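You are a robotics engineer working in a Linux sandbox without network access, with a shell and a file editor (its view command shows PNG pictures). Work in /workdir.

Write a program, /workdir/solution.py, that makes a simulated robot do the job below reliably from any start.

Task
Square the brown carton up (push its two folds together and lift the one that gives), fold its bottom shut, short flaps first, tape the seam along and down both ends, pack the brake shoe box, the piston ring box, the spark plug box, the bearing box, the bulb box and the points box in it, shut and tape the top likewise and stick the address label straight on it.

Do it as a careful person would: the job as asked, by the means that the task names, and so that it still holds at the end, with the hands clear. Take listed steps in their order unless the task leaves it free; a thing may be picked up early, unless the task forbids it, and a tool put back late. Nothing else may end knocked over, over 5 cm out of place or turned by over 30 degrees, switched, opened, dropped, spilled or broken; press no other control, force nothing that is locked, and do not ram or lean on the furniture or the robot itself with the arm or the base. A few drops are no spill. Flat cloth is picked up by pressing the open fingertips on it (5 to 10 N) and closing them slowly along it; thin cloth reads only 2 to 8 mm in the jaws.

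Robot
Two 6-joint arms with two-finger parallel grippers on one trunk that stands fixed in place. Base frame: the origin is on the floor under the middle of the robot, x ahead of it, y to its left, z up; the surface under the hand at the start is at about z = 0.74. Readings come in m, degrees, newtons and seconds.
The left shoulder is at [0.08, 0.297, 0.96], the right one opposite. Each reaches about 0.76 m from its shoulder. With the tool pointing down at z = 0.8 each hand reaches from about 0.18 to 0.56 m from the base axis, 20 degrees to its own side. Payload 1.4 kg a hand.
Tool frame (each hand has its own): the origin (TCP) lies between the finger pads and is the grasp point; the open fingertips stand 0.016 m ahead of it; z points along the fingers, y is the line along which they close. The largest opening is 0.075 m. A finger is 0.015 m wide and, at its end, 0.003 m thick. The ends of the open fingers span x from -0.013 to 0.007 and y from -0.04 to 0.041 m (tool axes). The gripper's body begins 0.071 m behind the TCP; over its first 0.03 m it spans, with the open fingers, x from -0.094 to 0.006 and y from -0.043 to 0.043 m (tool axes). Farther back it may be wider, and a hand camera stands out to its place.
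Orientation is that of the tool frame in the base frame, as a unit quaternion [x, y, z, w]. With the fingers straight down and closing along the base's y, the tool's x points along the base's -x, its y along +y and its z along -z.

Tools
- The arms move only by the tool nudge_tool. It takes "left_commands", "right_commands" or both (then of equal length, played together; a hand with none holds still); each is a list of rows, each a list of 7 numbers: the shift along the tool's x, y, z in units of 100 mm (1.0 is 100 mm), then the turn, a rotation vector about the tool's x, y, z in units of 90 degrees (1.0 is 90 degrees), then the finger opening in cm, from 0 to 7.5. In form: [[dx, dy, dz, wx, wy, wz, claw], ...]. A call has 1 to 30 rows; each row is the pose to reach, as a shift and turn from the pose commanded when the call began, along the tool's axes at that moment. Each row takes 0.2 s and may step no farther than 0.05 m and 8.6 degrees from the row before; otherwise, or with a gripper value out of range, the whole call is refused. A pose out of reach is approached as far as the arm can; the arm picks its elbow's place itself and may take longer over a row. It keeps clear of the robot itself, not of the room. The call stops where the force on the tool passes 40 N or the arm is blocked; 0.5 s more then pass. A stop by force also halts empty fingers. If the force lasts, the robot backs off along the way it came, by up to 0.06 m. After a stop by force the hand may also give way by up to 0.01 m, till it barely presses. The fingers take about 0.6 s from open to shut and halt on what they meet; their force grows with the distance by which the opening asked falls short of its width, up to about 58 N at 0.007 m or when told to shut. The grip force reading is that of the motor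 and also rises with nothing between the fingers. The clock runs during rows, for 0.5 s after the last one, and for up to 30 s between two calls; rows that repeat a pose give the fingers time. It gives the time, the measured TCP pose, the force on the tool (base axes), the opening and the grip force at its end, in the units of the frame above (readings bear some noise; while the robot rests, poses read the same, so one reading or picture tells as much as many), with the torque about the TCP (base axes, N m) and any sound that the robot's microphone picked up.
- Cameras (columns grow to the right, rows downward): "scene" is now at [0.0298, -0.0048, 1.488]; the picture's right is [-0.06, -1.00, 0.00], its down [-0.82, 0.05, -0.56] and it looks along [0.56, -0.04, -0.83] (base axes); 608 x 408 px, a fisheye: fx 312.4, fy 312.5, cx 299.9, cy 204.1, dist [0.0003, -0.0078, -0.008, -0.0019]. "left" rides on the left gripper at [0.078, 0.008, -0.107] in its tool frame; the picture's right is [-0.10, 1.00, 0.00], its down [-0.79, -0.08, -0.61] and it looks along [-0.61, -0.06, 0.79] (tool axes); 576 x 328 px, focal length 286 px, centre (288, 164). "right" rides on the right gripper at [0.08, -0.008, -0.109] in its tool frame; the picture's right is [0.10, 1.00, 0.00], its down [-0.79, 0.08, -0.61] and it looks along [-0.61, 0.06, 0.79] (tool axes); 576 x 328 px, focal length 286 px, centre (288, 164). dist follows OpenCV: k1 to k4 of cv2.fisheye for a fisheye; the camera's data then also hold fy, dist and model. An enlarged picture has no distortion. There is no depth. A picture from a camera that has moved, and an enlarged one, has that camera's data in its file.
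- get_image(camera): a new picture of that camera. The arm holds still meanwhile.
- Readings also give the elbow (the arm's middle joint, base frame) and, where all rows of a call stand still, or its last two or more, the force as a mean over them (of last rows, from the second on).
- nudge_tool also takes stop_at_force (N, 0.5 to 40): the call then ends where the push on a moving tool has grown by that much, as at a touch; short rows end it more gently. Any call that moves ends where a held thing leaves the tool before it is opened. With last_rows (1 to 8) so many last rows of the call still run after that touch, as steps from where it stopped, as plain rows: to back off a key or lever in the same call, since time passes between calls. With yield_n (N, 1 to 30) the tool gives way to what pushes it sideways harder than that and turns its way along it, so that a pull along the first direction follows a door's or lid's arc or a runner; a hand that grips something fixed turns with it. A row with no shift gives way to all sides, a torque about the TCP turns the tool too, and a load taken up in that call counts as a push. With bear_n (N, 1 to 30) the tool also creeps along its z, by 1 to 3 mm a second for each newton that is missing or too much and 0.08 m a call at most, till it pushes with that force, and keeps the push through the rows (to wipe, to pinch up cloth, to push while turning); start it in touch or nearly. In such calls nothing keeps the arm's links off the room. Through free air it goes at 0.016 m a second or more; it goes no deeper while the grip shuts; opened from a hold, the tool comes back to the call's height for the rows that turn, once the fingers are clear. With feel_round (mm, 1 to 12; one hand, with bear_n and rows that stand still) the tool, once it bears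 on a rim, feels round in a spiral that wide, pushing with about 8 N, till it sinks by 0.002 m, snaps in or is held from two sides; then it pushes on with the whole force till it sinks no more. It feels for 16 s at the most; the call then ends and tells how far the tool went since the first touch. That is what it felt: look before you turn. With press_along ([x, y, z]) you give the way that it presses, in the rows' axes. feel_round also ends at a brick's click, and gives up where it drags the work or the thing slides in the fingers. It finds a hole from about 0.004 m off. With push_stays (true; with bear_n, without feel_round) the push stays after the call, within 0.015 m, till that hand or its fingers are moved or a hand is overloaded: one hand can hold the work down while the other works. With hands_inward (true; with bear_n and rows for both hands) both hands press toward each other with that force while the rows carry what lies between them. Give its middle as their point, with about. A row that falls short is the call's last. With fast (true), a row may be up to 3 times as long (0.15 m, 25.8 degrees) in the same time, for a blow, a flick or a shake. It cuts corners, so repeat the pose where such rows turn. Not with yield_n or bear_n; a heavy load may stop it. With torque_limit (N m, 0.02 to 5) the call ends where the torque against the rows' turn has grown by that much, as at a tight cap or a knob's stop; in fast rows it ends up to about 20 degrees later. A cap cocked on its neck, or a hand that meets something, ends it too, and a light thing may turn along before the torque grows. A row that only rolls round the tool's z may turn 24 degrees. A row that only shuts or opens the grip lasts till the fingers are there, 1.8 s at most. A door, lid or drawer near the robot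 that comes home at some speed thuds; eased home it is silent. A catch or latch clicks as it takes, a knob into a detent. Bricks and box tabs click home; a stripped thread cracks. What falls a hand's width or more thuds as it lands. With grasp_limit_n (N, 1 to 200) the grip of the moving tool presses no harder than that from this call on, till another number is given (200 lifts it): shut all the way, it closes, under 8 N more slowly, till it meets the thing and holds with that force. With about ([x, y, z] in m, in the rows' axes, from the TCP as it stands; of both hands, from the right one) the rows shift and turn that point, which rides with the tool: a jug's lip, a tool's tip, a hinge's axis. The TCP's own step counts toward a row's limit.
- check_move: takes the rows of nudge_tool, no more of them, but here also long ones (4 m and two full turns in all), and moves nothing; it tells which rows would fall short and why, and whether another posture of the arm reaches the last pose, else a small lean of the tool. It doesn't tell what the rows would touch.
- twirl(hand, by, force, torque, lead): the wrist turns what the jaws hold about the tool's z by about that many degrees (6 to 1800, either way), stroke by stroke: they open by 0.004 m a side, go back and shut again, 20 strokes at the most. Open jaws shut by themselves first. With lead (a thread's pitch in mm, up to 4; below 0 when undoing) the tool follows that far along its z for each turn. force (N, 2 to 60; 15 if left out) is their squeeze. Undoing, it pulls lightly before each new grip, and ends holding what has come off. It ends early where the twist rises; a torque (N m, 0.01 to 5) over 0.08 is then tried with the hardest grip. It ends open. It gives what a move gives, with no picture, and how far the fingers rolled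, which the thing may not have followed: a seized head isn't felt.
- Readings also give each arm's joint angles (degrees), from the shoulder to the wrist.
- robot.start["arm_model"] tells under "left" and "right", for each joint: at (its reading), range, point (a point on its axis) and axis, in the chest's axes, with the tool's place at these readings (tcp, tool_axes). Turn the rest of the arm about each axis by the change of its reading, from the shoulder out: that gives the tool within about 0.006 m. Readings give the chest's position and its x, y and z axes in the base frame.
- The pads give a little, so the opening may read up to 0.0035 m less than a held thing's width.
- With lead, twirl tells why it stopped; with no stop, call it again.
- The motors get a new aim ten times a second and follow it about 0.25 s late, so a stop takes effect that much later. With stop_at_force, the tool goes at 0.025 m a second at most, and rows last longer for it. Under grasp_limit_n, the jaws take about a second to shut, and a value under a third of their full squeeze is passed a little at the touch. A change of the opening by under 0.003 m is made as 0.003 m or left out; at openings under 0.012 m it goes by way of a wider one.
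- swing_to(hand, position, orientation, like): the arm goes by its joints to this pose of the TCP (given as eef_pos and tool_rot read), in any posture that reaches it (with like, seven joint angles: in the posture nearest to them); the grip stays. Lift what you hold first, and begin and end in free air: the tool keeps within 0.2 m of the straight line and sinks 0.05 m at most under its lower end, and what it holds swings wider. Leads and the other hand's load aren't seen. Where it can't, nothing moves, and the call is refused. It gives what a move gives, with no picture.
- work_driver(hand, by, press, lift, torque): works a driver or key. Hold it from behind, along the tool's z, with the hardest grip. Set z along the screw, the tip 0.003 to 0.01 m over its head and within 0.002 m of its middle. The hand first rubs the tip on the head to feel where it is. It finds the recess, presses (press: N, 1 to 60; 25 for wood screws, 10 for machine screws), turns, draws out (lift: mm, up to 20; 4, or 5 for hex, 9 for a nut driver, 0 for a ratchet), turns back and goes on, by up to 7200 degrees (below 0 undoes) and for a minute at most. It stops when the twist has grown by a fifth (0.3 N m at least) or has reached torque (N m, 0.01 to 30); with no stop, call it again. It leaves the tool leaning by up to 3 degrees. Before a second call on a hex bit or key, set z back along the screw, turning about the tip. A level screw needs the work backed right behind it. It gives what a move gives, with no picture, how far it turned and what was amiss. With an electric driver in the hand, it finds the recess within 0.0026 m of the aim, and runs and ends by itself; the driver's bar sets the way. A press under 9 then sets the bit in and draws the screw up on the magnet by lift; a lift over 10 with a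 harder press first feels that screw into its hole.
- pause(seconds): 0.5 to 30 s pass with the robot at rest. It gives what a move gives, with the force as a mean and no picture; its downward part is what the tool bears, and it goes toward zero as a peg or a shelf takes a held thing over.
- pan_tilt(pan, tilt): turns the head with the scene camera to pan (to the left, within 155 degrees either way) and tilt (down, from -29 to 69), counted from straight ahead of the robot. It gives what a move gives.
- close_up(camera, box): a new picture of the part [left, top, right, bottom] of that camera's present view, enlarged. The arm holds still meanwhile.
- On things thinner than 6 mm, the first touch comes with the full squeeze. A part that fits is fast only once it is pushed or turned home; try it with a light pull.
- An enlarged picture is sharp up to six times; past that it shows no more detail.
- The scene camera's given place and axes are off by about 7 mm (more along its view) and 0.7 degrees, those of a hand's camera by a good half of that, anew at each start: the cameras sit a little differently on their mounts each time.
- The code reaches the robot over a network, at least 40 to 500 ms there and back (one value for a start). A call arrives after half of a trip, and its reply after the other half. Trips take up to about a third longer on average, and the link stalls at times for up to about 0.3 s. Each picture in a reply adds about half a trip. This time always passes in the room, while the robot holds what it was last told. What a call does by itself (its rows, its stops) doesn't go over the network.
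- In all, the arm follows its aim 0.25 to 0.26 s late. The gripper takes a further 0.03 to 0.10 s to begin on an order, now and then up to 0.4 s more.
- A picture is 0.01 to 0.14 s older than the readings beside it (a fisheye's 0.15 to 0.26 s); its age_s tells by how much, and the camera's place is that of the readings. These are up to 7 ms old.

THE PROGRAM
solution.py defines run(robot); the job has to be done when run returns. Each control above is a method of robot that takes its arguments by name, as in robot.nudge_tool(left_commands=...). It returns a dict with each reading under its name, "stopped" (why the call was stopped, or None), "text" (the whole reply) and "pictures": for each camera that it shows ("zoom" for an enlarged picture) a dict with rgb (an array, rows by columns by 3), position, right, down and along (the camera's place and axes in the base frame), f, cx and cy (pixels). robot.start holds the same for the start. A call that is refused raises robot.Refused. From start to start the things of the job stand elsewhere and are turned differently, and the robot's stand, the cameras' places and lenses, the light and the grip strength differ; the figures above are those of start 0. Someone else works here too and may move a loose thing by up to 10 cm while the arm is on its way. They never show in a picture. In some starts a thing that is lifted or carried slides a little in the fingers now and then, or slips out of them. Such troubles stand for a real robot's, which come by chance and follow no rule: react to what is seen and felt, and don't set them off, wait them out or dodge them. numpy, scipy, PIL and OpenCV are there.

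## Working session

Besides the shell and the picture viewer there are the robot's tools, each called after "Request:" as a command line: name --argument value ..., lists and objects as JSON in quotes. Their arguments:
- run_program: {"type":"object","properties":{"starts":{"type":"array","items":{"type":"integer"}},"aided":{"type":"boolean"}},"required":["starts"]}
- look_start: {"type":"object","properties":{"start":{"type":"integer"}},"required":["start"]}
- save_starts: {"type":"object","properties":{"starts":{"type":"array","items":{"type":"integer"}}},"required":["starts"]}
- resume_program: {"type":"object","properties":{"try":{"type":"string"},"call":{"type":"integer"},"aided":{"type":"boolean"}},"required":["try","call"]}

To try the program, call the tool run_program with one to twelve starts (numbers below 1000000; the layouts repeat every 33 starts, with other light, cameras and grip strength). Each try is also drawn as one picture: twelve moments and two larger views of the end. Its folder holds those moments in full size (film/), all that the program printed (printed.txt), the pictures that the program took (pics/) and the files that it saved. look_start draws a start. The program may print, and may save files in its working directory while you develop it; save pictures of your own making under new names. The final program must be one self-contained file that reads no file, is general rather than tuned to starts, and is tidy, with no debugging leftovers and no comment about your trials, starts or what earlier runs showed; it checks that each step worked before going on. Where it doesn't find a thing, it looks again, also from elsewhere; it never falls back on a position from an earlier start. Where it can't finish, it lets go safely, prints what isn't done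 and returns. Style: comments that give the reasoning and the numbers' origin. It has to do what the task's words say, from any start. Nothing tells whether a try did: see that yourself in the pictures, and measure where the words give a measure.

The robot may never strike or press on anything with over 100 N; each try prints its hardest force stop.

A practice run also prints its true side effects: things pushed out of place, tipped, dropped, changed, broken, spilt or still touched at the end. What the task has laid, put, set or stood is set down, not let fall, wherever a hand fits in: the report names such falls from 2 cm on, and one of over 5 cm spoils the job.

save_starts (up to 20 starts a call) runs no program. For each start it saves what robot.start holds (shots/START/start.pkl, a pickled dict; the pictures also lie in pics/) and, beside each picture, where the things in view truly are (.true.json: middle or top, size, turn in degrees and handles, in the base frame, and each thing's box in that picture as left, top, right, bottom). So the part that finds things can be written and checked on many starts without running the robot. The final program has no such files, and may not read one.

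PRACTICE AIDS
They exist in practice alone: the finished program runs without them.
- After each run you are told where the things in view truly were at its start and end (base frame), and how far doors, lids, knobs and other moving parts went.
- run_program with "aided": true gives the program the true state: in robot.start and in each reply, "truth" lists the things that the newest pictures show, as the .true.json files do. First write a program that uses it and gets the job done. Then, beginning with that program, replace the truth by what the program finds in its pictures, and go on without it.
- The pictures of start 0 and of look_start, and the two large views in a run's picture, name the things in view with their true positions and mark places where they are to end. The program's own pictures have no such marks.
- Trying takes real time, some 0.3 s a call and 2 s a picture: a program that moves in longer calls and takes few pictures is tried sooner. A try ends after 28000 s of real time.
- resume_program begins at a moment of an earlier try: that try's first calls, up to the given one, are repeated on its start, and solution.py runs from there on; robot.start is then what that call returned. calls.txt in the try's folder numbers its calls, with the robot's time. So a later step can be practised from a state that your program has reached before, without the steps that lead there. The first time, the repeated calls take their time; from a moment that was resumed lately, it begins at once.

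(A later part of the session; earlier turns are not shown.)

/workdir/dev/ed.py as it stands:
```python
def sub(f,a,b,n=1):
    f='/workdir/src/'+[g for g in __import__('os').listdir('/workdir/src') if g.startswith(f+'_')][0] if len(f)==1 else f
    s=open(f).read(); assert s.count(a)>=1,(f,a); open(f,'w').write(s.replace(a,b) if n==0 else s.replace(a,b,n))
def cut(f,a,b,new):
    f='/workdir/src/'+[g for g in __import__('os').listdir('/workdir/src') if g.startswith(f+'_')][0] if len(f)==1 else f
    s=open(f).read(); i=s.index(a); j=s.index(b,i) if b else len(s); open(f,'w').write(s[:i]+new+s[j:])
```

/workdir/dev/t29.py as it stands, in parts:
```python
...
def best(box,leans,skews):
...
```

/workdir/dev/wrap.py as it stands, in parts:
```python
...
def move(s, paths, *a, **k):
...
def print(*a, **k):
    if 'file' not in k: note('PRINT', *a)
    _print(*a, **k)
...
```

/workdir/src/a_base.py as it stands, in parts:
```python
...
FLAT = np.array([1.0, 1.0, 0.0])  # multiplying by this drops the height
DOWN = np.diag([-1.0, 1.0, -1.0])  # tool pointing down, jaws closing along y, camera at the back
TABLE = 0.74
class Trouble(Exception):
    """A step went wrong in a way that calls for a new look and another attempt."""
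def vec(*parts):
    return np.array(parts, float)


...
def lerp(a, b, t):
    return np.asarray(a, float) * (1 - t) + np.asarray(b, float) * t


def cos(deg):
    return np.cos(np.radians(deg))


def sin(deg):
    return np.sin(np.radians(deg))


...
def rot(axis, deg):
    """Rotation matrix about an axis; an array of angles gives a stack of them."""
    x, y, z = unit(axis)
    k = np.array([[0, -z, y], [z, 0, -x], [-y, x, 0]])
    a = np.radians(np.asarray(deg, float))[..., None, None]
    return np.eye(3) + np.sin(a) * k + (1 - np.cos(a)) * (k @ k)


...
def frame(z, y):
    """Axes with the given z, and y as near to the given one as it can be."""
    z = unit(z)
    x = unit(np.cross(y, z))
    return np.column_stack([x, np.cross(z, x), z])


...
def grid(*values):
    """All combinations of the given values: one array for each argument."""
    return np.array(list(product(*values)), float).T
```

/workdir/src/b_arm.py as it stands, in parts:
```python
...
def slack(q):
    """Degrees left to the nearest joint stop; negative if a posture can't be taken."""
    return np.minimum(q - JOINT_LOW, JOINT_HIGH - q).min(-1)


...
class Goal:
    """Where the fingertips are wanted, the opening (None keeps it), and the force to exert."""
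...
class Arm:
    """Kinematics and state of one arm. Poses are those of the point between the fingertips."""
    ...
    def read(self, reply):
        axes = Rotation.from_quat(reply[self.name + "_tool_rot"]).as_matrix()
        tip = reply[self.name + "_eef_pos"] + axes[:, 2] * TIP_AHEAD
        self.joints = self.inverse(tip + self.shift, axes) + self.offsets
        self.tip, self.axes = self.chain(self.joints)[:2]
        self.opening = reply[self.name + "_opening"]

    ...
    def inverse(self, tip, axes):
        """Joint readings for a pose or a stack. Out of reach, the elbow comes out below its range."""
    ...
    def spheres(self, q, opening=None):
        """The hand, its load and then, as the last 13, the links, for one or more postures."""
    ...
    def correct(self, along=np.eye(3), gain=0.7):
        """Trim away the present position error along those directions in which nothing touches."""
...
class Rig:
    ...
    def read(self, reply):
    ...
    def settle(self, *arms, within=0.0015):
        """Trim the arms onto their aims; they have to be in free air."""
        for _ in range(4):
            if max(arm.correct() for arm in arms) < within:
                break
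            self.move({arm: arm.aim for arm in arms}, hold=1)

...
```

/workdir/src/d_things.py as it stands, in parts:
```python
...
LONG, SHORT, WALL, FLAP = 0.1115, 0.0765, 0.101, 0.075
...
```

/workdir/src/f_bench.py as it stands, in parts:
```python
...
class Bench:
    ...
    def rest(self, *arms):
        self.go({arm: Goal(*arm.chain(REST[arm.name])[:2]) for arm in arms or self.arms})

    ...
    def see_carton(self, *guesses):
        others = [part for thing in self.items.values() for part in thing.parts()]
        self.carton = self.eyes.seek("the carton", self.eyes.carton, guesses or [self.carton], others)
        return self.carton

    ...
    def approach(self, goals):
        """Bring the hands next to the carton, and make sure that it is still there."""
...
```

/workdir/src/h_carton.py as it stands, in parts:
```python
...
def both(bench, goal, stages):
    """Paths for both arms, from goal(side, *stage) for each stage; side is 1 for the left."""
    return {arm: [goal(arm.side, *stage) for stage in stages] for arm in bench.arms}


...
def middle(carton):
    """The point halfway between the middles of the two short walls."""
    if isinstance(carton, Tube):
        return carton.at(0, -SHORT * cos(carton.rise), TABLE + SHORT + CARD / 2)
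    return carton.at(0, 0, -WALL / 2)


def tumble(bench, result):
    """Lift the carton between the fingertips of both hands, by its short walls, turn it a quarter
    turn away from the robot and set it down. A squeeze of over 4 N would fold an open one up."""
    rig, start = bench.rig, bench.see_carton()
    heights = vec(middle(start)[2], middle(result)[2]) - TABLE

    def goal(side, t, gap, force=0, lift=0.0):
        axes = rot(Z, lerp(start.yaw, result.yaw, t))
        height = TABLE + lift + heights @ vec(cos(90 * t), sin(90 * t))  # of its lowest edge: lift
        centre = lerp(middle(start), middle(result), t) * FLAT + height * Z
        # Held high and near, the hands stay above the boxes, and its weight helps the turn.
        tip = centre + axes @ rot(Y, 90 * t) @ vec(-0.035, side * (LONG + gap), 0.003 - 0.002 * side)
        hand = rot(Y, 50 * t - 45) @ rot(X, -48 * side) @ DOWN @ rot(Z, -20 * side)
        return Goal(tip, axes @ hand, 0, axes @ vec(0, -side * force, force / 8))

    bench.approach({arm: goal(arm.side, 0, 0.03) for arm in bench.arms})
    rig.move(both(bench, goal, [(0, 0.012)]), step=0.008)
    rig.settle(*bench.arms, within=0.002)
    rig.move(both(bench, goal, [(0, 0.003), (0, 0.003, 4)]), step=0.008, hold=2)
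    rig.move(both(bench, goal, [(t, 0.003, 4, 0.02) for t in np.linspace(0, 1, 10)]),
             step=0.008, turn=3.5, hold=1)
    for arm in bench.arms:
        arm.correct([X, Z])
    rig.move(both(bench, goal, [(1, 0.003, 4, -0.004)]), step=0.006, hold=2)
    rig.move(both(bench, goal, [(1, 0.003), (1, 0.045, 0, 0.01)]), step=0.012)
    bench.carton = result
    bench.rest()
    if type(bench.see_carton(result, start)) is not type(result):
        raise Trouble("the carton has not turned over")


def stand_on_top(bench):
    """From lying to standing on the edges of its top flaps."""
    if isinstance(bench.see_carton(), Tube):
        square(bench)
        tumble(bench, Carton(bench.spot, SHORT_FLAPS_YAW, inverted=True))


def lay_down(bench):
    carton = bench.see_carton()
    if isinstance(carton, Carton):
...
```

```bash
cd /workdir/dev; cat > g7.py <<'E'
exec(open('base.py').read())
J=0.05
def poses(side,al,b0,b1,flip,c,e,turn,n,u=0.03,yaw=10):
    out=[]
    for t in np.linspace(0,1,6):
        a=turn*t; R=rot(Z,yaw*t)@rot(Y,a); z=TABLE+0.012*(0<t<1)+0.078*cos(a)+0.125*sin(a)
        hand=rot(Y,al)@rot(Z,side*lerp(b0,b1,t))@frame(-side*Y,flip*Z)
        out.append((vec(*lerp(vec(*c),vec(*e),t),z)+R@vec(-n,side*(LONG+0.003),u),R@hand))
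    return out
al,b0,b1=grid(range(-20,61,10),range(10,61,10),range(0,61,10))
for turn,n in ((90,0.0),(80,0.0),(90,0.02)):
  for c,e in (((0.435,0.02),(0.41,0.03)),((0.473,0.07),(0.448,0.03)),((0.435,0.15),(0.41,0.03)),((0.473,0.16),(0.448,0.04)),((0.41,0.0),(0.385,0.03))):
    o=[]
    for name in ('left','right'):
        arm=Arm(name); side=arm.side; best=[]
        for flip in (1,-1):
            ps=poses(side,al,b0,b1,flip,c,e,turn,n); Q=[arm.inverse(*p) for p in ps]; s=np.min([slack(q) for q in Q],0); k=s.argmax()
            S=arm.spheres(np.array([q[k] for q in Q]),J); best.append((int(s[k]),int(al[k]),int(b0[k]),int(b1[k]),flip,int(((S[...,2]-S[...,3]).min()-TABLE)*1e3)))
        o.append(best)
    print(turn,n,c,*o)
E
python g7.py | tr -d ' '
```

```text
900.0(0.435,0.02)[(19,30,30,30,1,81),(17,40,30,30,-1,42)][(7,20,10,20,1,33),(1,20,60,20,-1,77)]
900.0(0.473,0.07)[(19,30,30,30,1,81),(15,30,30,40,-1,43)][(10,10,10,30,1,44),(-3,10,60,20,-1,69)]
900.0(0.435,0.15)[(14,30,50,30,1,81),(17,40,40,30,-1,54)][(7,20,30,20,1,46),(4,10,60,10,-1,50)]
900.0(0.473,0.16)[(16,30,50,30,1,81),(18,30,40,30,-1,53)][(10,10,20,30,1,47),(8,10,60,20,-1,69)]
900.0(0.41,0.0)[(16,40,20,30,1,79),(17,40,30,30,-1,42)][(11,20,20,20,1,39),(-1,20,10,10,-1,51)]
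800.0(0.435,0.02)[(22,40,30,30,1,83),(16,50,30,30,-1,42)][(12,20,20,20,1,39),(4,20,60,20,-1,80)]
800.0(0.473,0.07)[(24,30,40,30,1,81),(15,40,30,40,-1,42)][(11,10,10,20,1,44),(2,20,10,30,-1,62)]
800.0(0.435,0.15)[(17,40,60,30,1,84),(16,50,30,30,-1,42)][(10,20,50,20,1,60),(15,20,50,30,-1,80)]
800.0(0.473,0.16)[(19,30,60,30,1,82),(18,40,40,30,-1,54)][(13,10,10,60,1,44),(10,10,60,20,-1,69)]
800.0(0.41,0.0)[(21,40,20,30,1,79),(17,50,30,30,-1,42)][(12,30,20,20,1,33),(6,30,10,20,-1,67)]
900.02(0.435,0.02)[(17,30,20,30,1,75),(16,40,30,30,-1,42)][(5,20,10,20,1,33),(-2,20,60,20,-1,80)]
900.02(0.473,0.07)[(16,30,30,30,1,81),(15,30,30,30,-1,43)][(7,10,10,30,1,44),(-6,10,60,20,-1,69)]
900.02(0.435,0.15)[(12,40,50,20,1,84),(16,40,40,30,-1,54)][(5,20,20,20,1,39),(2,10,60,10,-1,69)]
900.02(0.473,0.16)[(13,30,50,20,1,81),(18,30,50,30,-1,63)][(8,10,10,30,1,44),(4,10,60,20,-1,69)]
900.02(0.41,0.0)[(12,40,20,30,1,79),(17,40,30,30,-1,42)][(7,20,20,20,1,39),(-5,20,60,10,-1,71)]
```

```bash
cd /workdir/dev; python - <<'E'
exec(open('ed.py').read())
cut('h','def tumble(','def stand_on_top(','''def tumble(bench, result):
    """Lift the carton between the fingertips of both hands, by its short walls, turn it a quarter
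    turn away from the robot and set it down.

    The hands turn by only 50 degrees; held near, the carton's weight does the rest. While it is
    open at both ends, it would fold up in such a pinch. So the left hand then holds its wall square
    with two spread fingers, and turns all the way with it.
    """
    rig, start = bench.rig, bench.see_carton()
    heights = vec(middle(start)[2], middle(result)[2]) - TABLE
    open_ended = isinstance(start, Tube) and not start.taped
    near, up, squeeze = (0.015, 0.02, 6) if open_ended else (0.03, 0.002, 4.5)

    def goal(side, t, gap, force=0, lift=0.0):
        axes = rot(Z, lerp(start.yaw, result.yaw, t))
        height = TABLE + lift + heights @ vec(cos(90 * t), sin(90 * t))  # of its lowest edge: lift
        centre = lerp(middle(start), middle(result), t) * FLAT + height * Z
        hand, jaws = rot(Y, 50 * t - 45) @ rot(X, -48 * side) @ DOWN @ rot(Z, -20 * side), 0
        if open_ended and side > 0:  # the corners of these fingertips lead by 4 mm
            hand, jaws, gap = rot(Y, 90 * t + 32) @ rot(Z, 34) @ frame(-Y, Z), 0.06, gap + 0.004
        tip = centre + axes @ rot(Y, 90 * t) @ vec(-near, side * (LONG + gap), up)
        return Goal(tip, axes @ hand, jaws, axes @ vec(0, -side * force, force / 10))

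    bench.approach({arm: goal(arm.side, 0, 0.03) for arm in bench.arms})
    rig.move(both(bench, goal, [(0, 0.012)]), step=0.008)
    rig.settle(*bench.arms, within=0.002)
    rig.move(both(bench, goal, [(0, 0.003), (0, 0.003, squeeze)]), step=0.008, hold=2)
    rig.move(both(bench, goal, [(t, 0.003, squeeze, 0.02) for t in np.linspace(0, 1, 10)]),
             step=0.008, turn=3.5, hold=1)
    for arm in bench.arms:
        arm.correct([X, Z])
    rig.move(both(bench, goal, [(1, 0.003, squeeze, -0.004)]), step=0.006, hold=2)
    rig.move(both(bench, goal, [(1, 0.003), (1, 0.045, 0, 0.01)]), step=0.012)
    bench.carton = result
    bench.rest()
    if type(bench.see_carton(result, start)) is not type(result):
        raise Trouble("the carton has not turned over")


''')
E
(N=4 Q=1 timeout 500 python dry.py 4 7 10 > /tmp/a.txt 2>&1 &);  N=4 Q=1 timeout 500 python dry.py 0 23 2 2>&1 | grep -v "making"| cut -c1-200; sleep 5; grep -v making /tmp/a.txt | cut -c1-200; cat ../src/i_tape.py
```

```text
== start 0 0.243 -0.533
== start 23 0.243 -0.633
== start 2 0.343 -0.533
   squaring the carton  {'lean': (4, 'right', [0.47, 0.1, 0.84], 'miss 0')}
   standing it on its top  {'lean': (2, 'right', [0.49, -0.12, 0.89], 'miss 0')}
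== start 4 0.343 -0.433
   squaring the carton  {'lean': (18, 'right', [0.47, 0.2, 0.84], 'miss 0')}
   standing it on its top  {'lean': (12, 'left', [0.46, 0.35, 0.84], 'miss 0')}
== start 7 0.343 -0.583
   standing it on its top  {'lean': (2, 'right', [0.49, -0.12, 0.89], 'miss 0')}
== start 10 0.293 -0.483
   squaring the carton  {'lean': (3, 'left', [0.44, 0.36, 0.79], 'miss 0'), 'lbra': -0.001}
   standing it on its top  {'lean': (7, 'left', [0.42, 0.29, 0.84], 'miss 0')}
# ------------------------------------------------------------------------------------------- tape

GUN_TILTS, TAPING_TILT = np.arange(0, 41, 5), 15  # of the fingers on the handle


def gun_grasps(gun, reverse, tilts):
    """Fingertip points and tool axes on the handle, from above.

    The gun lies pointing away from the robot, and can only be taken with the hand's body towards
    the roller. To tape, the wrist needs the reverse grasp; so the gun is parked crosswise, where
    both are in reach, and taken anew. With the body over the roll, the hand has to keep back.
    """
    axes = rot(Y, -np.asarray(tilts, float)) @ DOWN @ rot(Z, 180 * reverse)
    along = [-0.046 if reverse else np.interp(tilt, (0, 25), (-0.066, -0.048)) for tilt in tilts]
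    return gun.origin + grid(along, [-0.016], [-0.021]).T @ gun.axes.T, gun.axes @ axes


def gun_ease(bench, gun, reverse, things):
    tilts = [TAPING_TILT] if reverse else GUN_TILTS
    return bench.ease_from_above(bench.right, *gun_grasps(gun, reverse, tilts), things, 0.06)


def parking_room(bench, gun, things):
    """How far a lying gun keeps from the things, the turning carton and the table's edge."""
    spheres = gun.points()
    return min(min(thing.gap(spheres).min() for thing in things),
               (norm(spheres[:, :2] - bench.spot[:2]) - spheres[:, 3]).min() - 0.14,
               gun.centre[0] - bench.eyes.edge - 0.04)


def parking_place(bench):
    """A place for the gun, out of the carton's way, where both grasps are in reach."""
    things = bench.things(bench.items[GUN], bench.carton)
    here, options = gun_ease(bench, bench.items[GUN], False, things), []
    for x, y, yaw in grid(np.arange(bench.eyes.edge + 0.02, bench.eyes.edge + 0.22, 0.015),
                          np.arange(-0.4, -0.12, 0.015), range(-110, -39, 5)).T:
        gun = Gun(vec(x, y, Gun.HEIGHT), rot(Z, yaw))
        if (room := parking_room(bench, gun, things)) > 0:
            ease = min(np.minimum(here, gun_ease(bench, gun, False, things)).max(),
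                       gun_ease(bench, gun, True, things)[0])
            options.append((min(ease, 1.3) + min(room / 0.03, 1.3) + min(ease, room / 0.02, 1), gun))
    if not options:
        raise Trouble("there is no room to park the tape gun")
    return max(options, key=lambda option: option[0])[1]


def take_gun(bench, reverse, tilt):
    arm, gun = bench.right, bench.items[GUN]
    (tip,), (axes,) = gun_grasps(gun, reverse, [tilt])
    bench.descend(arm, GUN, Goal(tip, axes, 0.06))
    gripped = (gun.at(Gun.GRIP) - arm.tip) @ axes * (1, 0, 1)  # the jaws centre the handle
    held = Gun(gripped - axes.T @ gun.axes @ Gun.GRIP, axes.T @ gun.axes)
    bench.lift(arm, Load(GUN, held, gun, Gun.HANDLE, Gun.WEIGHT, held.at(Gun.ROLLER)), 200)


def move_gun(bench, place):
    """Carry the gun to a place, with the hand's body over the roll."""
    gun = bench.items[GUN]
    ease = np.minimum(*(gun_ease(bench, at, False, bench.things(gun)) for at in (gun, place)))
    take_gun(bench, False, GUN_TILTS[np.argmax(np.minimum(ease, 1) - 0.005 * abs(GUN_TILTS - 20))])
    bench.gun_home = bench.gun_home or gun
    bench.put_down(bench.right, place)
    bench.rest()
    if shifted(place, bench.see(GUN), 0.025, 12, 360):
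        raise Trouble("the tape gun is not where it was put")


def lay_tape(bench):
    """Run the tape up the far end wall, along the seam and down the near one, and cut it."""
    rig, left, right = bench.rig, bench.left, bench.right
    carton = bench.see_carton()
    across, ahead = carton.axes[:, 0], carton.axes[:, 1]
    reach = Gun.ROLLER_RADIUS + CARD / 2  # from the fold lines to the roller's axle

    def gun_goal(along, above, lean):
        """The gun stands on its roller, with the handle leaning forwards."""
        axes = carton.axes @ rot(X, -lean) @ np.column_stack([-Z, -Y, -X])
        return right.holding(Gun(carton.at(0, along, above) - axes @ Gun.ROLLER, axes))

    def roll(along, above, lean, forward=0, down=0, step=0.006, hold=0):
        """Move the roller, pushing so; gives where along and how far above the top it has got."""
        free = [across] + [ahead] * (not forward) + [Z] * (not down)
        right.trim = sum(direction * (direction @ right.trim) for direction in free)
        goal = replace(gun_goal(along, above, lean), push=forward * ahead - down * Z)
        rig.move({right: goal}, step=step, turn=3, hold=hold)
        right.correct(free, gain=0.5)
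        return ((right.contact() - carton.at(0, 0, 0)) @ carton.axes)[1:]

    def straddle(along, above, jaws, force=0):
        return Goal(carton.at(0, along, 0.003 + above), carton.axes @ tilted(-90, 42, 0), jaws,
                    -force * Z)

    def steady(out, above, force=0):
        axes = rot(Z, carton.yaw - SEAM_YAW) @ tilted(-85, 49, -118)
        return Goal(carton.at(0.052 + out, 0.03, 0.003 + above), axes, 0, -force * Z)

    bench.go({right: gun_goal(-LONG - 0.07, -0.03, 0)})
    rig.settle(right)
    bench.check_hold(right)
    # In this posture the wrist is some degrees off its reading, which is 2 cm at the roller.
    gripped = right.load
    held = bench.eyes.seek("the tape gun", bench.eyes.held_gun, right, gripped.thing)
    right.load = replace(gripped, thing=held, contact=held.at(Gun.ROLLER))
    # The open left hand straddles the seam and presses both long flaps shut.
    bench.approach({left: straddle(0.06, 0.08, WIDE)})
    rig.move({left: [straddle(0.06, 0.05, WIDE), straddle(0.06, 0, WIDE, 10)]}, step=0.008, hold=2)
    rig.move({left: straddle(0.06, 0, 0.035, 13)}, hold=5)
    carton = bench.carton = replace(carton, flaps=np.full(4, 90.0))

    rig.heard.clear()
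    roll(-LONG - 0.035, -0.05, 0, step=0.015, hold=1)
    roll(-LONG - reach - 0.004, -0.05, 0)
    wall = roll(-LONG - reach, -0.05, 0, forward=5, hold=3)[0]
    along, above = roll(wall, -0.015, 0, forward=4)
    for height in np.arange(-0.011, 0.035, 0.004):  # up in small steps until the wall gives out
        if along < wall + 0.005:
            along, above = roll(wall, height, 0, forward=3)
    for _ in range(3):  # pressed down before its axle is over the top, it would catch
        if along < wall + reach:
            above += 0.002
            along = roll(max(along, wall + reach), above, 0, forward=1.5)[0]
    along = roll(along, above, 0, forward=1, down=2.5)[0]
    for along in (max(along, wall + 0.025), -0.07, -0.035, 0):
        top = roll(along, above, np.interp(along, (-0.1, 0), (0, 5)), down=4)[1]
    # The tape now holds the flaps; the left hand moves aside and holds the carton instead.
    rig.move({left: [straddle(0.06, 0, 0.035), straddle(0.11, 0.04, 0.035)]}, step=0.012)
    rig.move({left: straddle(0.11, 0.04, 0).moved(0.08 * across)})
    bench.go({left: steady(0.02, 0.04)})
    rig.move({left: [steady(0, 0), steady(0, 0, 16)]}, step=0.008)
    # The handle leans ever farther forwards, so that the roller can reach down the near wall.
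    for along in np.arange(0.015, 0.091, 0.015):
        top = above = roll(along, top, 5 + 450 * along, down=4.5)[1]
    # The tape parts if the roller skips more than 2 cm, so it feels its way over the corner.
    for aim in np.arange(0.096, 0.15, 0.005):
        if above > top - 0.01:
            along, above = roll(aim, top, 48, down=3)
    for _ in range(3):  # until its axle is below the edge; or else it would roll up again
        if above > top - 0.018:
            above = roll(along, top - 0.022, 48, hold=1)[1]
    wall = roll(along, min(above, top - 0.022), 48, forward=-4.5, hold=1)[0]
    for depth in (0.036, 0.048, 0.06):  # any deeper, and the gun's frame lifts the roller off
        roll(wall, top - depth, 48, forward=-5, step=0.004)
    whole = "snap" not in rig.heard
    # Drawn away from the wall by 0.1, the tape is cut.
    for away in np.arange(0.004, 0.13, 0.02):
        roll(wall + away, -0.06 + 0.3 * away, 48 - 300 * away)
    rig.move({left: [steady(0, 0.005), steady(0.06, 0.05)]}, step=0.012)
    roll(LONG + 0.1, 0.06, 10, step=0.02)
    right.load = gripped
    bench.rest(left)
    # The tape rips off the roll audibly, about once in 0.025; the whole strip is 0.33 long.
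    if not whole or rig.heard.count("rip") < 9:
        raise Trouble("the tape has not been laid in one piece")


def tape(bench):
    slide(bench, replace(bench.carton, centre=bench.spot, yaw=SEAM_YAW))
    gun = bench.see(GUN)
    if not bench.gun_home or gun_ease(bench, gun, True, bench.things(gun))[0] < 0.3:
        move_gun(bench, parking_place(bench))
    take_gun(bench, True, TAPING_TILT)
    lay_tape(bench)
    bench.put_down(bench.right, bench.right.load.source)
    bench.rest()
    if bench.see_carton().flaps[::2].min() < 70:
        raise Trouble("the tape does not hold the flaps")
    bench.carton = replace(bench.carton, flaps=np.full(4, 90.0), taped=True)


def return_gun(bench):
    if shifted(bench.gun_home, bench.see(GUN), 0.025, 12, 360):
        move_gun(bench, bench.gun_home)
```

```bash
cd /workdir; wc -l src/*.py; cat src/h_carton.py
```

```text
   133 src/a_base.py
   379 src/b_arm.py
   127 src/c_view.py
   172 src/d_things.py
   281 src/e_eyes.py
   267 src/f_bench.py
   305 src/g_boxes.py
   387 src/h_carton.py
   174 src/i_tape.py
    90 src/j_label.py
    32 src/k_run.py
  2347 total
# ----------------------------------------------------------------------------------------- carton

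def between(start, end, t):
    """A carton part of the way to the place of another."""
    return replace(start, centre=lerp(start.centre, end.centre, t),
                   yaw=start.yaw + t * (end.yaw - start.yaw))


def both(bench, goal, stages):
    """Paths for both arms, from goal(side, *stage) for each stage; side is 1 for the left."""
    return {arm: [goal(arm.side, *stage) for stage in stages] for arm in bench.arms}


def drag_flat(bench, target):
    """Slide the flat carton under the fingertips of both hands."""
    start = bench.carton

    def goal(side, t, above, force=0):
        tube = between(start, target, t)
        return Goal(tube.at(0, 0.115 * side - 0.075, TABLE + 0.009 + above),
                    tube.axes @ rot(Y, -12) @ rot(X, -20 * side) @ DOWN, 0, -force * Z)

    bench.approach({arm: goal(arm.side, 0, 0.05) for arm in bench.arms})
    bench.rig.move(both(bench, goal, [(0, 0), (0, 0, 3.5), (0.5, 0, 3.5), (1, 0, 3.5)]), step=0.01)
    for arm in bench.arms:
        arm.correct([X, Y], gain=1)  # the hands lag under the table's friction
    bench.rig.move(both(bench, goal, [(1, 0, 3.5)] * 3 + [(1, 0), (1, 0.06)]), step=0.015)
    bench.rest()
    bench.see_carton(between(start, target, 1), start)


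def fold_hands(tube, angle, inward=0, down=0, gap=0.0, depth=None):
    """Both hands on the folds of a carton that has risen so far, pushing so.

    The left fingertips stand on the table at the left fold, until the wall above them leans out.
    The open right hand hooks the right fold: the outer pad lies against it, and the inner finger
    on the top wall. Or else the outer finger reaches only to a depth below the top.
    """
    away = np.interp(angle, (110, 135), (0, 1))
    foot = Goal(tube.at(0, LONG + gap + 0.1 * away, TABLE - 0.003 + 0.055 * away),
                tube.axes @ rot(X, -np.interp(angle, (45, 100), (42, 58))) @ DOWN, 0,
                -inward * tube.axes[:, 1])
    lean = np.interp(angle, (40, 90), (15, 25))
    axes = tube.axes @ rot(X, lean) @ DOWN
    depth = WIDE * sin(lean) if depth is None else depth
    under = depth * min(sin(lean) / cos(lean), cos(angle) / sin(angle))
    outer = tube.at(0, under - gap - LONG - FOLD * cos(angle),
                    TABLE + 2 * CARD + FOLD * sin(angle) - depth)
    return foot, Goal(outer + WIDE / 2 * axes[:, 1], axes, WIDE, tube.axes @ vec(0, inward, -down))


def push_folds(bench, stages, **options):
    paths = zip(*(fold_hands(bench.carton, *stage) for stage in stages))
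    bench.rig.move(dict(zip(bench.arms, map(list, paths))), **options)


def start_fold(bench, height, force):
    """Open the flat carton to 38 degrees; False if it does not give. It is a straight strut that
    gives only to a push on the upper layer of the right fold, 9 to 12.5 mm above the table."""
    right = bench.right

    def span():
        return norm(bench.left.tip - (right.tip - WIDE / 2 * right.axes[:, 1]))

    push_folds(bench, [(2, 0, 0, 0.018, 0.025)], step=0.005, hold=2)  # feel for the table
    depth = 0.025 - (right.tip[2] - right.aim.tip[2]) - height
    for _ in range(6):  # the hand's height changes as it moves in, so it is trimmed there
        push_folds(bench, [(2, 0, 0, 0.008, depth)], step=0.008, hold=1)
        push_folds(bench, [(2, 3, 0, -0.003, depth)], step=0.005, hold=2)
        if right.correct([Z]) < 0.0012:
            break
    if span() < 2 * LONG + FOLD - 0.02:  # the finger has slid over the fold
        return False
    push_folds(bench, [(2, force, 0, -0.002, depth)], hold=2)
    flat = span()
    # The push keeps to the line between the folds, which rises 0.4 times as steeply as the wall.
    stages = [(angle, push, push * 0.4 * sin(angle - 2), -0.002, depth)
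              for angle, push in ((12, force), (25, force - 1), (38, 10))]
    push_folds(bench, stages, step=0.006, hold=1)
    if 0.005 < flat - span() < 0.04:  # about 15 mm if it has opened, none if it has only tipped
        return True
    push_folds(bench, stages[1::-1] + [(2, 3, 0, 0, depth)], step=0.01)
    return False


def lift_fold(bench, height, force):
    """Push the two folds together and lift the right one, on until the carton leans over as far
    as its creases go. They spring back by about 45 degrees; the longer they are held, the less."""
    rig, tube = bench.rig, bench.carton
    flat = tube.rise < 8

    def pushing(*angles):
        """Never aimed above the left fold, or the light carton would tip up."""
        marks = (10, 38, 55, 90, 110, 135)
        return [(angle, np.interp(angle, marks, (9, 9, 7, 3, 1.5, 0)),
                 np.interp(angle, marks, (2, 3.5, 4.5, 6, 6.5, 7))) for angle in angles]

    outside = (2, 0, 0, 0.012, 0.002) if flat else (tube.rise, 0, 0, 0.012)
    bench.approach({arm: goal.moved(0.05 * Z)
                    for arm, goal in zip(bench.arms, fold_hands(tube, *outside))})
    push_folds(bench, [outside], step=0.012)
    if not flat or start_fold(bench, height, force):
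        bench.right.trim = np.zeros(3)
        push_folds(bench, pushing(*np.linspace(45 if flat else tube.rise, 110, 9)), step=0.008, hold=1)
        for arm in bench.arms:  # only past upright does the push from above go the right way
            arm.correct([tube.axes[:, 1]], gain=1)
        push_folds(bench, pushing(110, 110, 110, 118, 126, 135), step=0.008)
        rig.pause(5 if tube.rise < 70 else 15)
        stages = ((135, 0), (120, 0.005), (100, 0.015), (75, 0.025), (75, 0.06))
        rig.move({bench.right: [fold_hands(tube, angle, gap=gap)[1].moved(gap * Z)
                                for angle, gap in stages]}, step=0.012)
        bench.carton = replace(tube, rise=88)
    else:
        rig.move({arm: Goal(arm.tip + 0.05 * Z, arm.aim.axes) for arm in bench.arms}, step=0.012)
    bench.rest()
    bench.see_carton(bench.carton, tube)


def square(bench):
    bench.see_carton()
    for height, force in ((0.0105, 13), (0.012, 15), (0.009, 15), (0.011, 18), (0.013, 18)):
        for _ in range(3):
            if bench.carton.rise < 8 and shifted(bench.carton, squaring_place(bench), 0.015, 6):
                drag_flat(bench, squaring_place(bench))
        if bench.carton.rise < 84:
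            lift_fold(bench, height, force)
    if bench.carton.rise < 84:
        raise Trouble("the carton is not square")


def pinches(bench, arm, start, end, wall, aside):
    """How easily, and with what tool axes, a hand can push on a wall all along the way."""
    towards, tilt, roll = grid(range(-60, 61, 15), range(35, 80, 10), range(-180, 180, 20))
    ease = np.full(len(tilt), np.inf)
    for t in (0, 0.5, 1):
        carton = between(start, end, t)
        point, normal = on_wall(carton, wall, aside)
        # The hand turns by half as much as the carton.
        axes = tilted(bearing(-normal) + towards + (0.5 - t) * (end.yaw - start.yaw) / 2, tilt, roll)
        things = bench.things(bench.carton) + carton.blocks()
        alive = ease > 0
        ease[alive] = np.minimum(ease[alive], bench.ease(arm, point + 0.007 * normal, axes[alive],
                                                         things, 0))
        if t == 0:
            first = axes
    # Fingers that point at the wall hold by their tips; their backs are slippery.
    merit = np.minimum(ease, 1.2) + 0.7 * cos(towards) * sin(tilt) - 0.0005 * abs(roll)
    return ease[merit.argmax()], first[merit.argmax()]


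def on_wall(carton, wall, aside=0.0):
    """Where fingertips touch a wall, so far anticlockwise of its middle, and its outer normal."""
    normal = carton.axes @ SIDES[wall]
    height = TABLE + SHORT if isinstance(carton, Tube) else carton.top - 0.035
    point = carton.centre + normal * ((LONG if wall % 2 else SHORT) + 0.005) + height * Z
    return point + aside * np.cross(Z, normal), normal


def plan_stroke(bench, target, aside):
    """The next part of the way to a place that both hands can follow: where the carton gets to,
    and for each side the wall to push on and the tool axes to begin with."""
    start = bench.carton
    strokes = int(abs(target.yaw - start.yaw) / 40) + 1
    walls = (LEFT_SIDE, RIGHT_SIDE) if isinstance(start, Tube) else range(4)
    best, plan = 0.3, None
    for share, wall in product(np.array([1, 0.6, 0.3]) / strokes, walls):
        if on_wall(start, wall)[1][1] > 0 and best < 0.9:
            end, sides = between(start, target, share), {1: wall, -1: (wall + 2) % 4}
            found = {arm.side: pinches(bench, arm, start, end, sides[arm.side], aside[wall % 2])
                     for arm in bench.arms}
            if (ease := min(found[1][0], found[-1][0])) > best:
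                best, plan = ease, (end, {side: (sides[side], found[side][1]) for side in sides})
    if not plan:
        raise Trouble("the carton stands where the hands can't take it")
    return plan


def limp(carton):
    """Until a flap is folded in, only the friction in its creases keeps the carton square."""
    return isinstance(carton, Carton) and carton.inverted and carton.flaps[1::2].max() < 40


def slide_stroke(bench, target, twist):
    """Move the carton towards a place, pinched between the fingertips of both hands. They push
    off the walls' middles by twist, in the sense that opens the carton."""
    rig, start = bench.rig, bench.carton
    turn = wrap(target.yaw - start.yaw, 180)
    # Packed, it takes 0.25 N m to turn, more than the fingertips' friction gives. So they then
    # push 5 cm off the middles, as a couple.
    packed = 1 - len(bench.boxes()) / len(BOXES)
    couple = packed > 0.5 and abs(turn) > 5
    aside = [0.05 * np.sign(turn)] * 2 if couple else [-twist, twist]  # on long and short walls
    force = 2 if couple else 3.5 if limp(start) else 5 + 3 * packed
    end, hands = plan_stroke(bench, replace(target, yaw=start.yaw + turn), aside)

    def goal(side, t, gap, force=0):
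        wall, axes = hands[side]
        point, normal = on_wall(between(start, end, t), wall, aside[wall % 2])
        return Goal(point + gap * normal, rot(Z, t * (end.yaw - start.yaw) / 2) @ axes, 0,
                    -force * normal)

    bench.approach({arm: goal(arm.side, 0, 0.025) for arm in bench.arms})
    rig.move(both(bench, goal, [(0, 0)] + [(t, 0, force) for t in np.linspace(0, 1, 5)]),
             step=0.008, turn=2, hold=1)
    for arm in bench.arms:  # make up for the lag in the ways in which the carton gives
        normal = on_wall(end, hands[arm.side][0])[1]
        arm.correct([np.cross(Z, normal), Z] + [normal] * int(couple), gain=0.6)
    rig.move(both(bench, goal, [(1, 0, force)] * 3 + [(1, 0), (1, 0.03)]), step=0.012)
    bench.carton = end
    bench.rest()


def slide(bench, target):
    """Slide and turn the carton to a place. A pinch shears a limp one, by about a degree for each
    millimetre of twist beyond 7 mm; that serves to true it up."""
    neutral = 0.007
    for count in range(10):
        carton = bench.see_carton()
        skew = carton.skew if limp(carton) and abs(carton.skew) > 3.5 + 0.5 * count else 0
        if not skew and not shifted(carton, target, 0.016, 5):
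            return
        neutral -= 0.0006 * skew * (count > 0)
        slide_stroke(bench, target, limp(carton) * (neutral - 0.007 * np.sign(skew)))
    raise Trouble("the carton does not go to its place")


def middle(carton):
    """The point halfway between the middles of the two short walls."""
    if isinstance(carton, Tube):
        return carton.at(0, -SHORT * cos(carton.rise), TABLE + SHORT + CARD / 2)
    return carton.at(0, 0, -WALL / 2)


def tumble(bench, result):
    """Lift the carton between the fingertips of both hands, by its short walls, turn it a quarter
    turn away from the robot and set it down.

    The hands turn by only 50 degrees; held near, the carton's weight does the rest. While it is
    open at both ends, it would fold up in such a pinch. So the left hand then holds its wall square
    with two spread fingers, and turns all the way with it.
    """
    rig, start = bench.rig, bench.see_carton()
    heights = vec(middle(start)[2], middle(result)[2]) - TABLE
    open_ended = isinstance(start, Tube) and not start.taped
    near, up, squeeze = (0.015, 0.02, 6) if open_ended else (0.03, 0.002, 4.5)

    def goal(side, t, gap, force=0, lift=0.0):
        axes = rot(Z, lerp(start.yaw, result.yaw, t))
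        height = TABLE + lift + heights @ vec(cos(90 * t), sin(90 * t))  # of its lowest edge: lift
        centre = lerp(middle(start), middle(result), t) * FLAT + height * Z
        hand, jaws = rot(Y, 50 * t - 45) @ rot(X, -48 * side) @ DOWN @ rot(Z, -20 * side), 0
        if open_ended and side > 0:  # the corners of these fingertips lead by 4 mm
            hand, jaws, gap = rot(Y, 90 * t + 32) @ rot(Z, 34) @ frame(-Y, Z), 0.06, gap + 0.004
        tip = centre + axes @ rot(Y, 90 * t) @ vec(-near, side * (LONG + gap), up)
        return Goal(tip, axes @ hand, jaws, axes @ vec(0, -side * force, force / 10))

    bench.approach({arm: goal(arm.side, 0, 0.03) for arm in bench.arms})
    rig.move(both(bench, goal, [(0, 0.012)]), step=0.008)
    rig.settle(*bench.arms, within=0.002)
    rig.move(both(bench, goal, [(0, 0.003), (0, 0.003, squeeze)]), step=0.008, hold=2)
    rig.move(both(bench, goal, [(t, 0.003, squeeze, 0.02) for t in np.linspace(0, 1, 10)]),
             step=0.008, turn=3.5, hold=1)
    for arm in bench.arms:
        arm.correct([X, Z])
    rig.move(both(bench, goal, [(1, 0.003, squeeze, -0.004)]), step=0.006, hold=2)
    rig.move(both(bench, goal, [(1, 0.003), (1, 0.045, 0, 0.01)]), step=0.012)
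    bench.carton = result
    bench.rest()
    if type(bench.see_carton(result, start)) is not type(result):
        raise Trouble("the carton has not turned over")


def stand_on_top(bench):
    """From lying to standing on the edges of its top flaps."""
    if isinstance(bench.see_carton(), Tube):
        square(bench)
        tumble(bench, Carton(bench.spot, SHORT_FLAPS_YAW, inverted=True))


def lay_down(bench):
    carton = bench.see_carton()
    if isinstance(carton, Carton):
        slide(bench, replace(carton, centre=bench.spot + 0.02 * X, yaw=0))
        tumble(bench, Tube(bench.spot + 0.02 * X, 0, 90, taped=True))


def stand_upright(bench):
    if isinstance(bench.see_carton(), Tube):
        tumble(bench, packing_place(bench))


# ------------------------------------------------------------------------------------------ flaps

# Each hand has to come at its flap from outside; these yaws of the carton leave both the reach.
SHORT_FLAPS_YAW, SEAM_YAW, LABEL_YAW = 10, 66, 105


def on_flap(carton, side, angle, radius, axes, force=0):
    """Shut fingers on the outer face of a flap, that far from its hinge, pressing on it."""
    hinge, flap = carton.flap(side, angle)
    return Goal(hinge + flap @ vec(CARD, 0, radius), axes, 0, -force * flap[:, 0])


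def fold_short_flaps(bench):
    """Both at once, so that the pushes cancel. Held at 154 degrees, they spring back to level."""
    slide(bench, replace(bench.carton, centre=bench.spot, yaw=SHORT_FLAPS_YAW))
    rig, carton = bench.rig, bench.carton

    def goal(side, angle, force=0, away=0):
        # The fingers point straight at the flap: if they slid along it, the carton would fold up
        # between them. The hands come upright, and keep to the near side, to dip between the
        # long flaps.
        lean = np.interp(angle, (15, 60, 100, 150), (72, 36, 18, 2))
        tilt = np.interp(angle, (0, 100), (10, 8) if side > 0 else (20, 14))
        axes = carton.axes @ rot(Y, -tilt) @ rot(X, -side * lean) @ DOWN
        pose = on_flap(carton, LEFT_SIDE if side > 0 else RIGHT_SIDE, angle, 0.058, axes, force)
        return pose.moved(carton.axes @ vec(-0.018, 0.06 * side * away, 0.04 * away))

    bench.approach({arm: goal(arm.side, -25) for arm in bench.arms})
    rig.move(both(bench, goal, [(-5,)] + [(a, 5) for a in np.linspace(5, 154, 10)]), step=0.012)
    rig.pause(4)
    rig.move(both(bench, goal, [(a,) for a in np.linspace(150, 45, 6)] + [(45, 0, 1)]))
    bench.carton = replace(carton, flaps=vec(0, 90, 0, 90))
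    bench.rest()
    if bench.see_carton(bench.carton, carton).flaps[1::2].min() < 55:
        raise Trouble("a short flap has not stayed down")


def break_long_flaps(bench):
    """Start the stiff creases of the long flaps with open jaws: one finger bears on the wall at
    the hinge while the other levers the flap over. The two hands push against each other."""
    rig, carton = bench.rig, bench.carton

    def goal(side, angle, out, above, force=0):
        normal = carton.axes[:, 0] * side
        across = Z * cos(angle) - normal * sin(angle)  # from the lower finger to the upper one
        pointing = -Z * sin(angle) - normal * cos(angle)
        # The hands come in askew, and the left one upside down, to stay within their joints.
        swing, roll = (34, -5) if side > 0 else (15, 1)
        across = rot(pointing, roll) @ across
        lower = carton.at(side * (SHORT + 0.003 + out), 0, above)
        return Goal(lower + 0.039 * across, frame(rot(across, swing) @ pointing, -side * across),
                    WIDE, -force * normal)

    bench.approach({arm: goal(arm.side, 38, 0.075, 0) for arm in bench.arms})
    for stage in ((38, 0.052, -0.004), (38, 0.04, -0.004, 4), (38, 0.02, -0.004, 7),
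                  (38, 0, -0.004, 10), (52, 0, -0.015, 7), (62, 0, -0.015, 6)):
        rig.move(both(bench, goal, [stage]), step=0.008, turn=3)
        for arm in bench.arms:
            arm.correct([Z])
    rig.pause(2.5)
    rig.move(both(bench, goal, [(52, 0, -0.015), (40, 0.01, 0), (38, 0.075, 0.02)]), step=0.015, turn=4)
    bench.carton = replace(carton, flaps=vec(35, 90, 35, 90))


def press_long_flaps(bench):
    """Press both long flaps level for a while; they then rest about half shut."""
    rig, carton = bench.rig, bench.carton

    def goal(side, angle, force=0, away=0):
        first, last = ((-76, 52, -117), (-75, 49, -92)) if side > 0 else ((83, 44, 124), (86, 47, 86))
        axes = rot(Z, carton.yaw - SEAM_YAW) @ tilted(*lerp(first, last, angle / 90))
        pose = on_flap(carton, FAR_SIDE if side > 0 else NEAR_SIDE, angle, 0.05, axes, force)
        return pose.moved(away * (side * carton.axes[:, 0] + 0.4 * Z))

    bench.approach({arm: goal(arm.side, 15, 0, 0.03) for arm in bench.arms})
    rig.move(both(bench, goal, [(a, np.interp(a, (20, 50, 90), (0, 4, 7)))
                                for a in np.linspace(20, 90, 7)]), step=0.012)
    rig.pause(3.5)
    rig.move(both(bench, goal, [(80,), (60,), (40,), (40, 0, 0.07)]))
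    bench.carton = replace(carton, flaps=vec(45, 90, 45, 90))


def fold_long_flaps(bench):
    slide(bench, replace(bench.carton, centre=bench.spot, yaw=SEAM_YAW))
    if bench.carton.flaps[::2].min() < 22:
        break_long_flaps(bench)
        bench.rest()
        if bench.see_carton().flaps[::2].min() < 15:
            raise Trouble("a long flap has not given way")
    press_long_flaps(bench)
    bench.rest()
    # The open hand that is to hold them down spans flaps that are shut by 32 degrees or more.
    if bench.see_carton().flaps[::2].min() < 35:
        raise Trouble("a long flap has sprung back")
```

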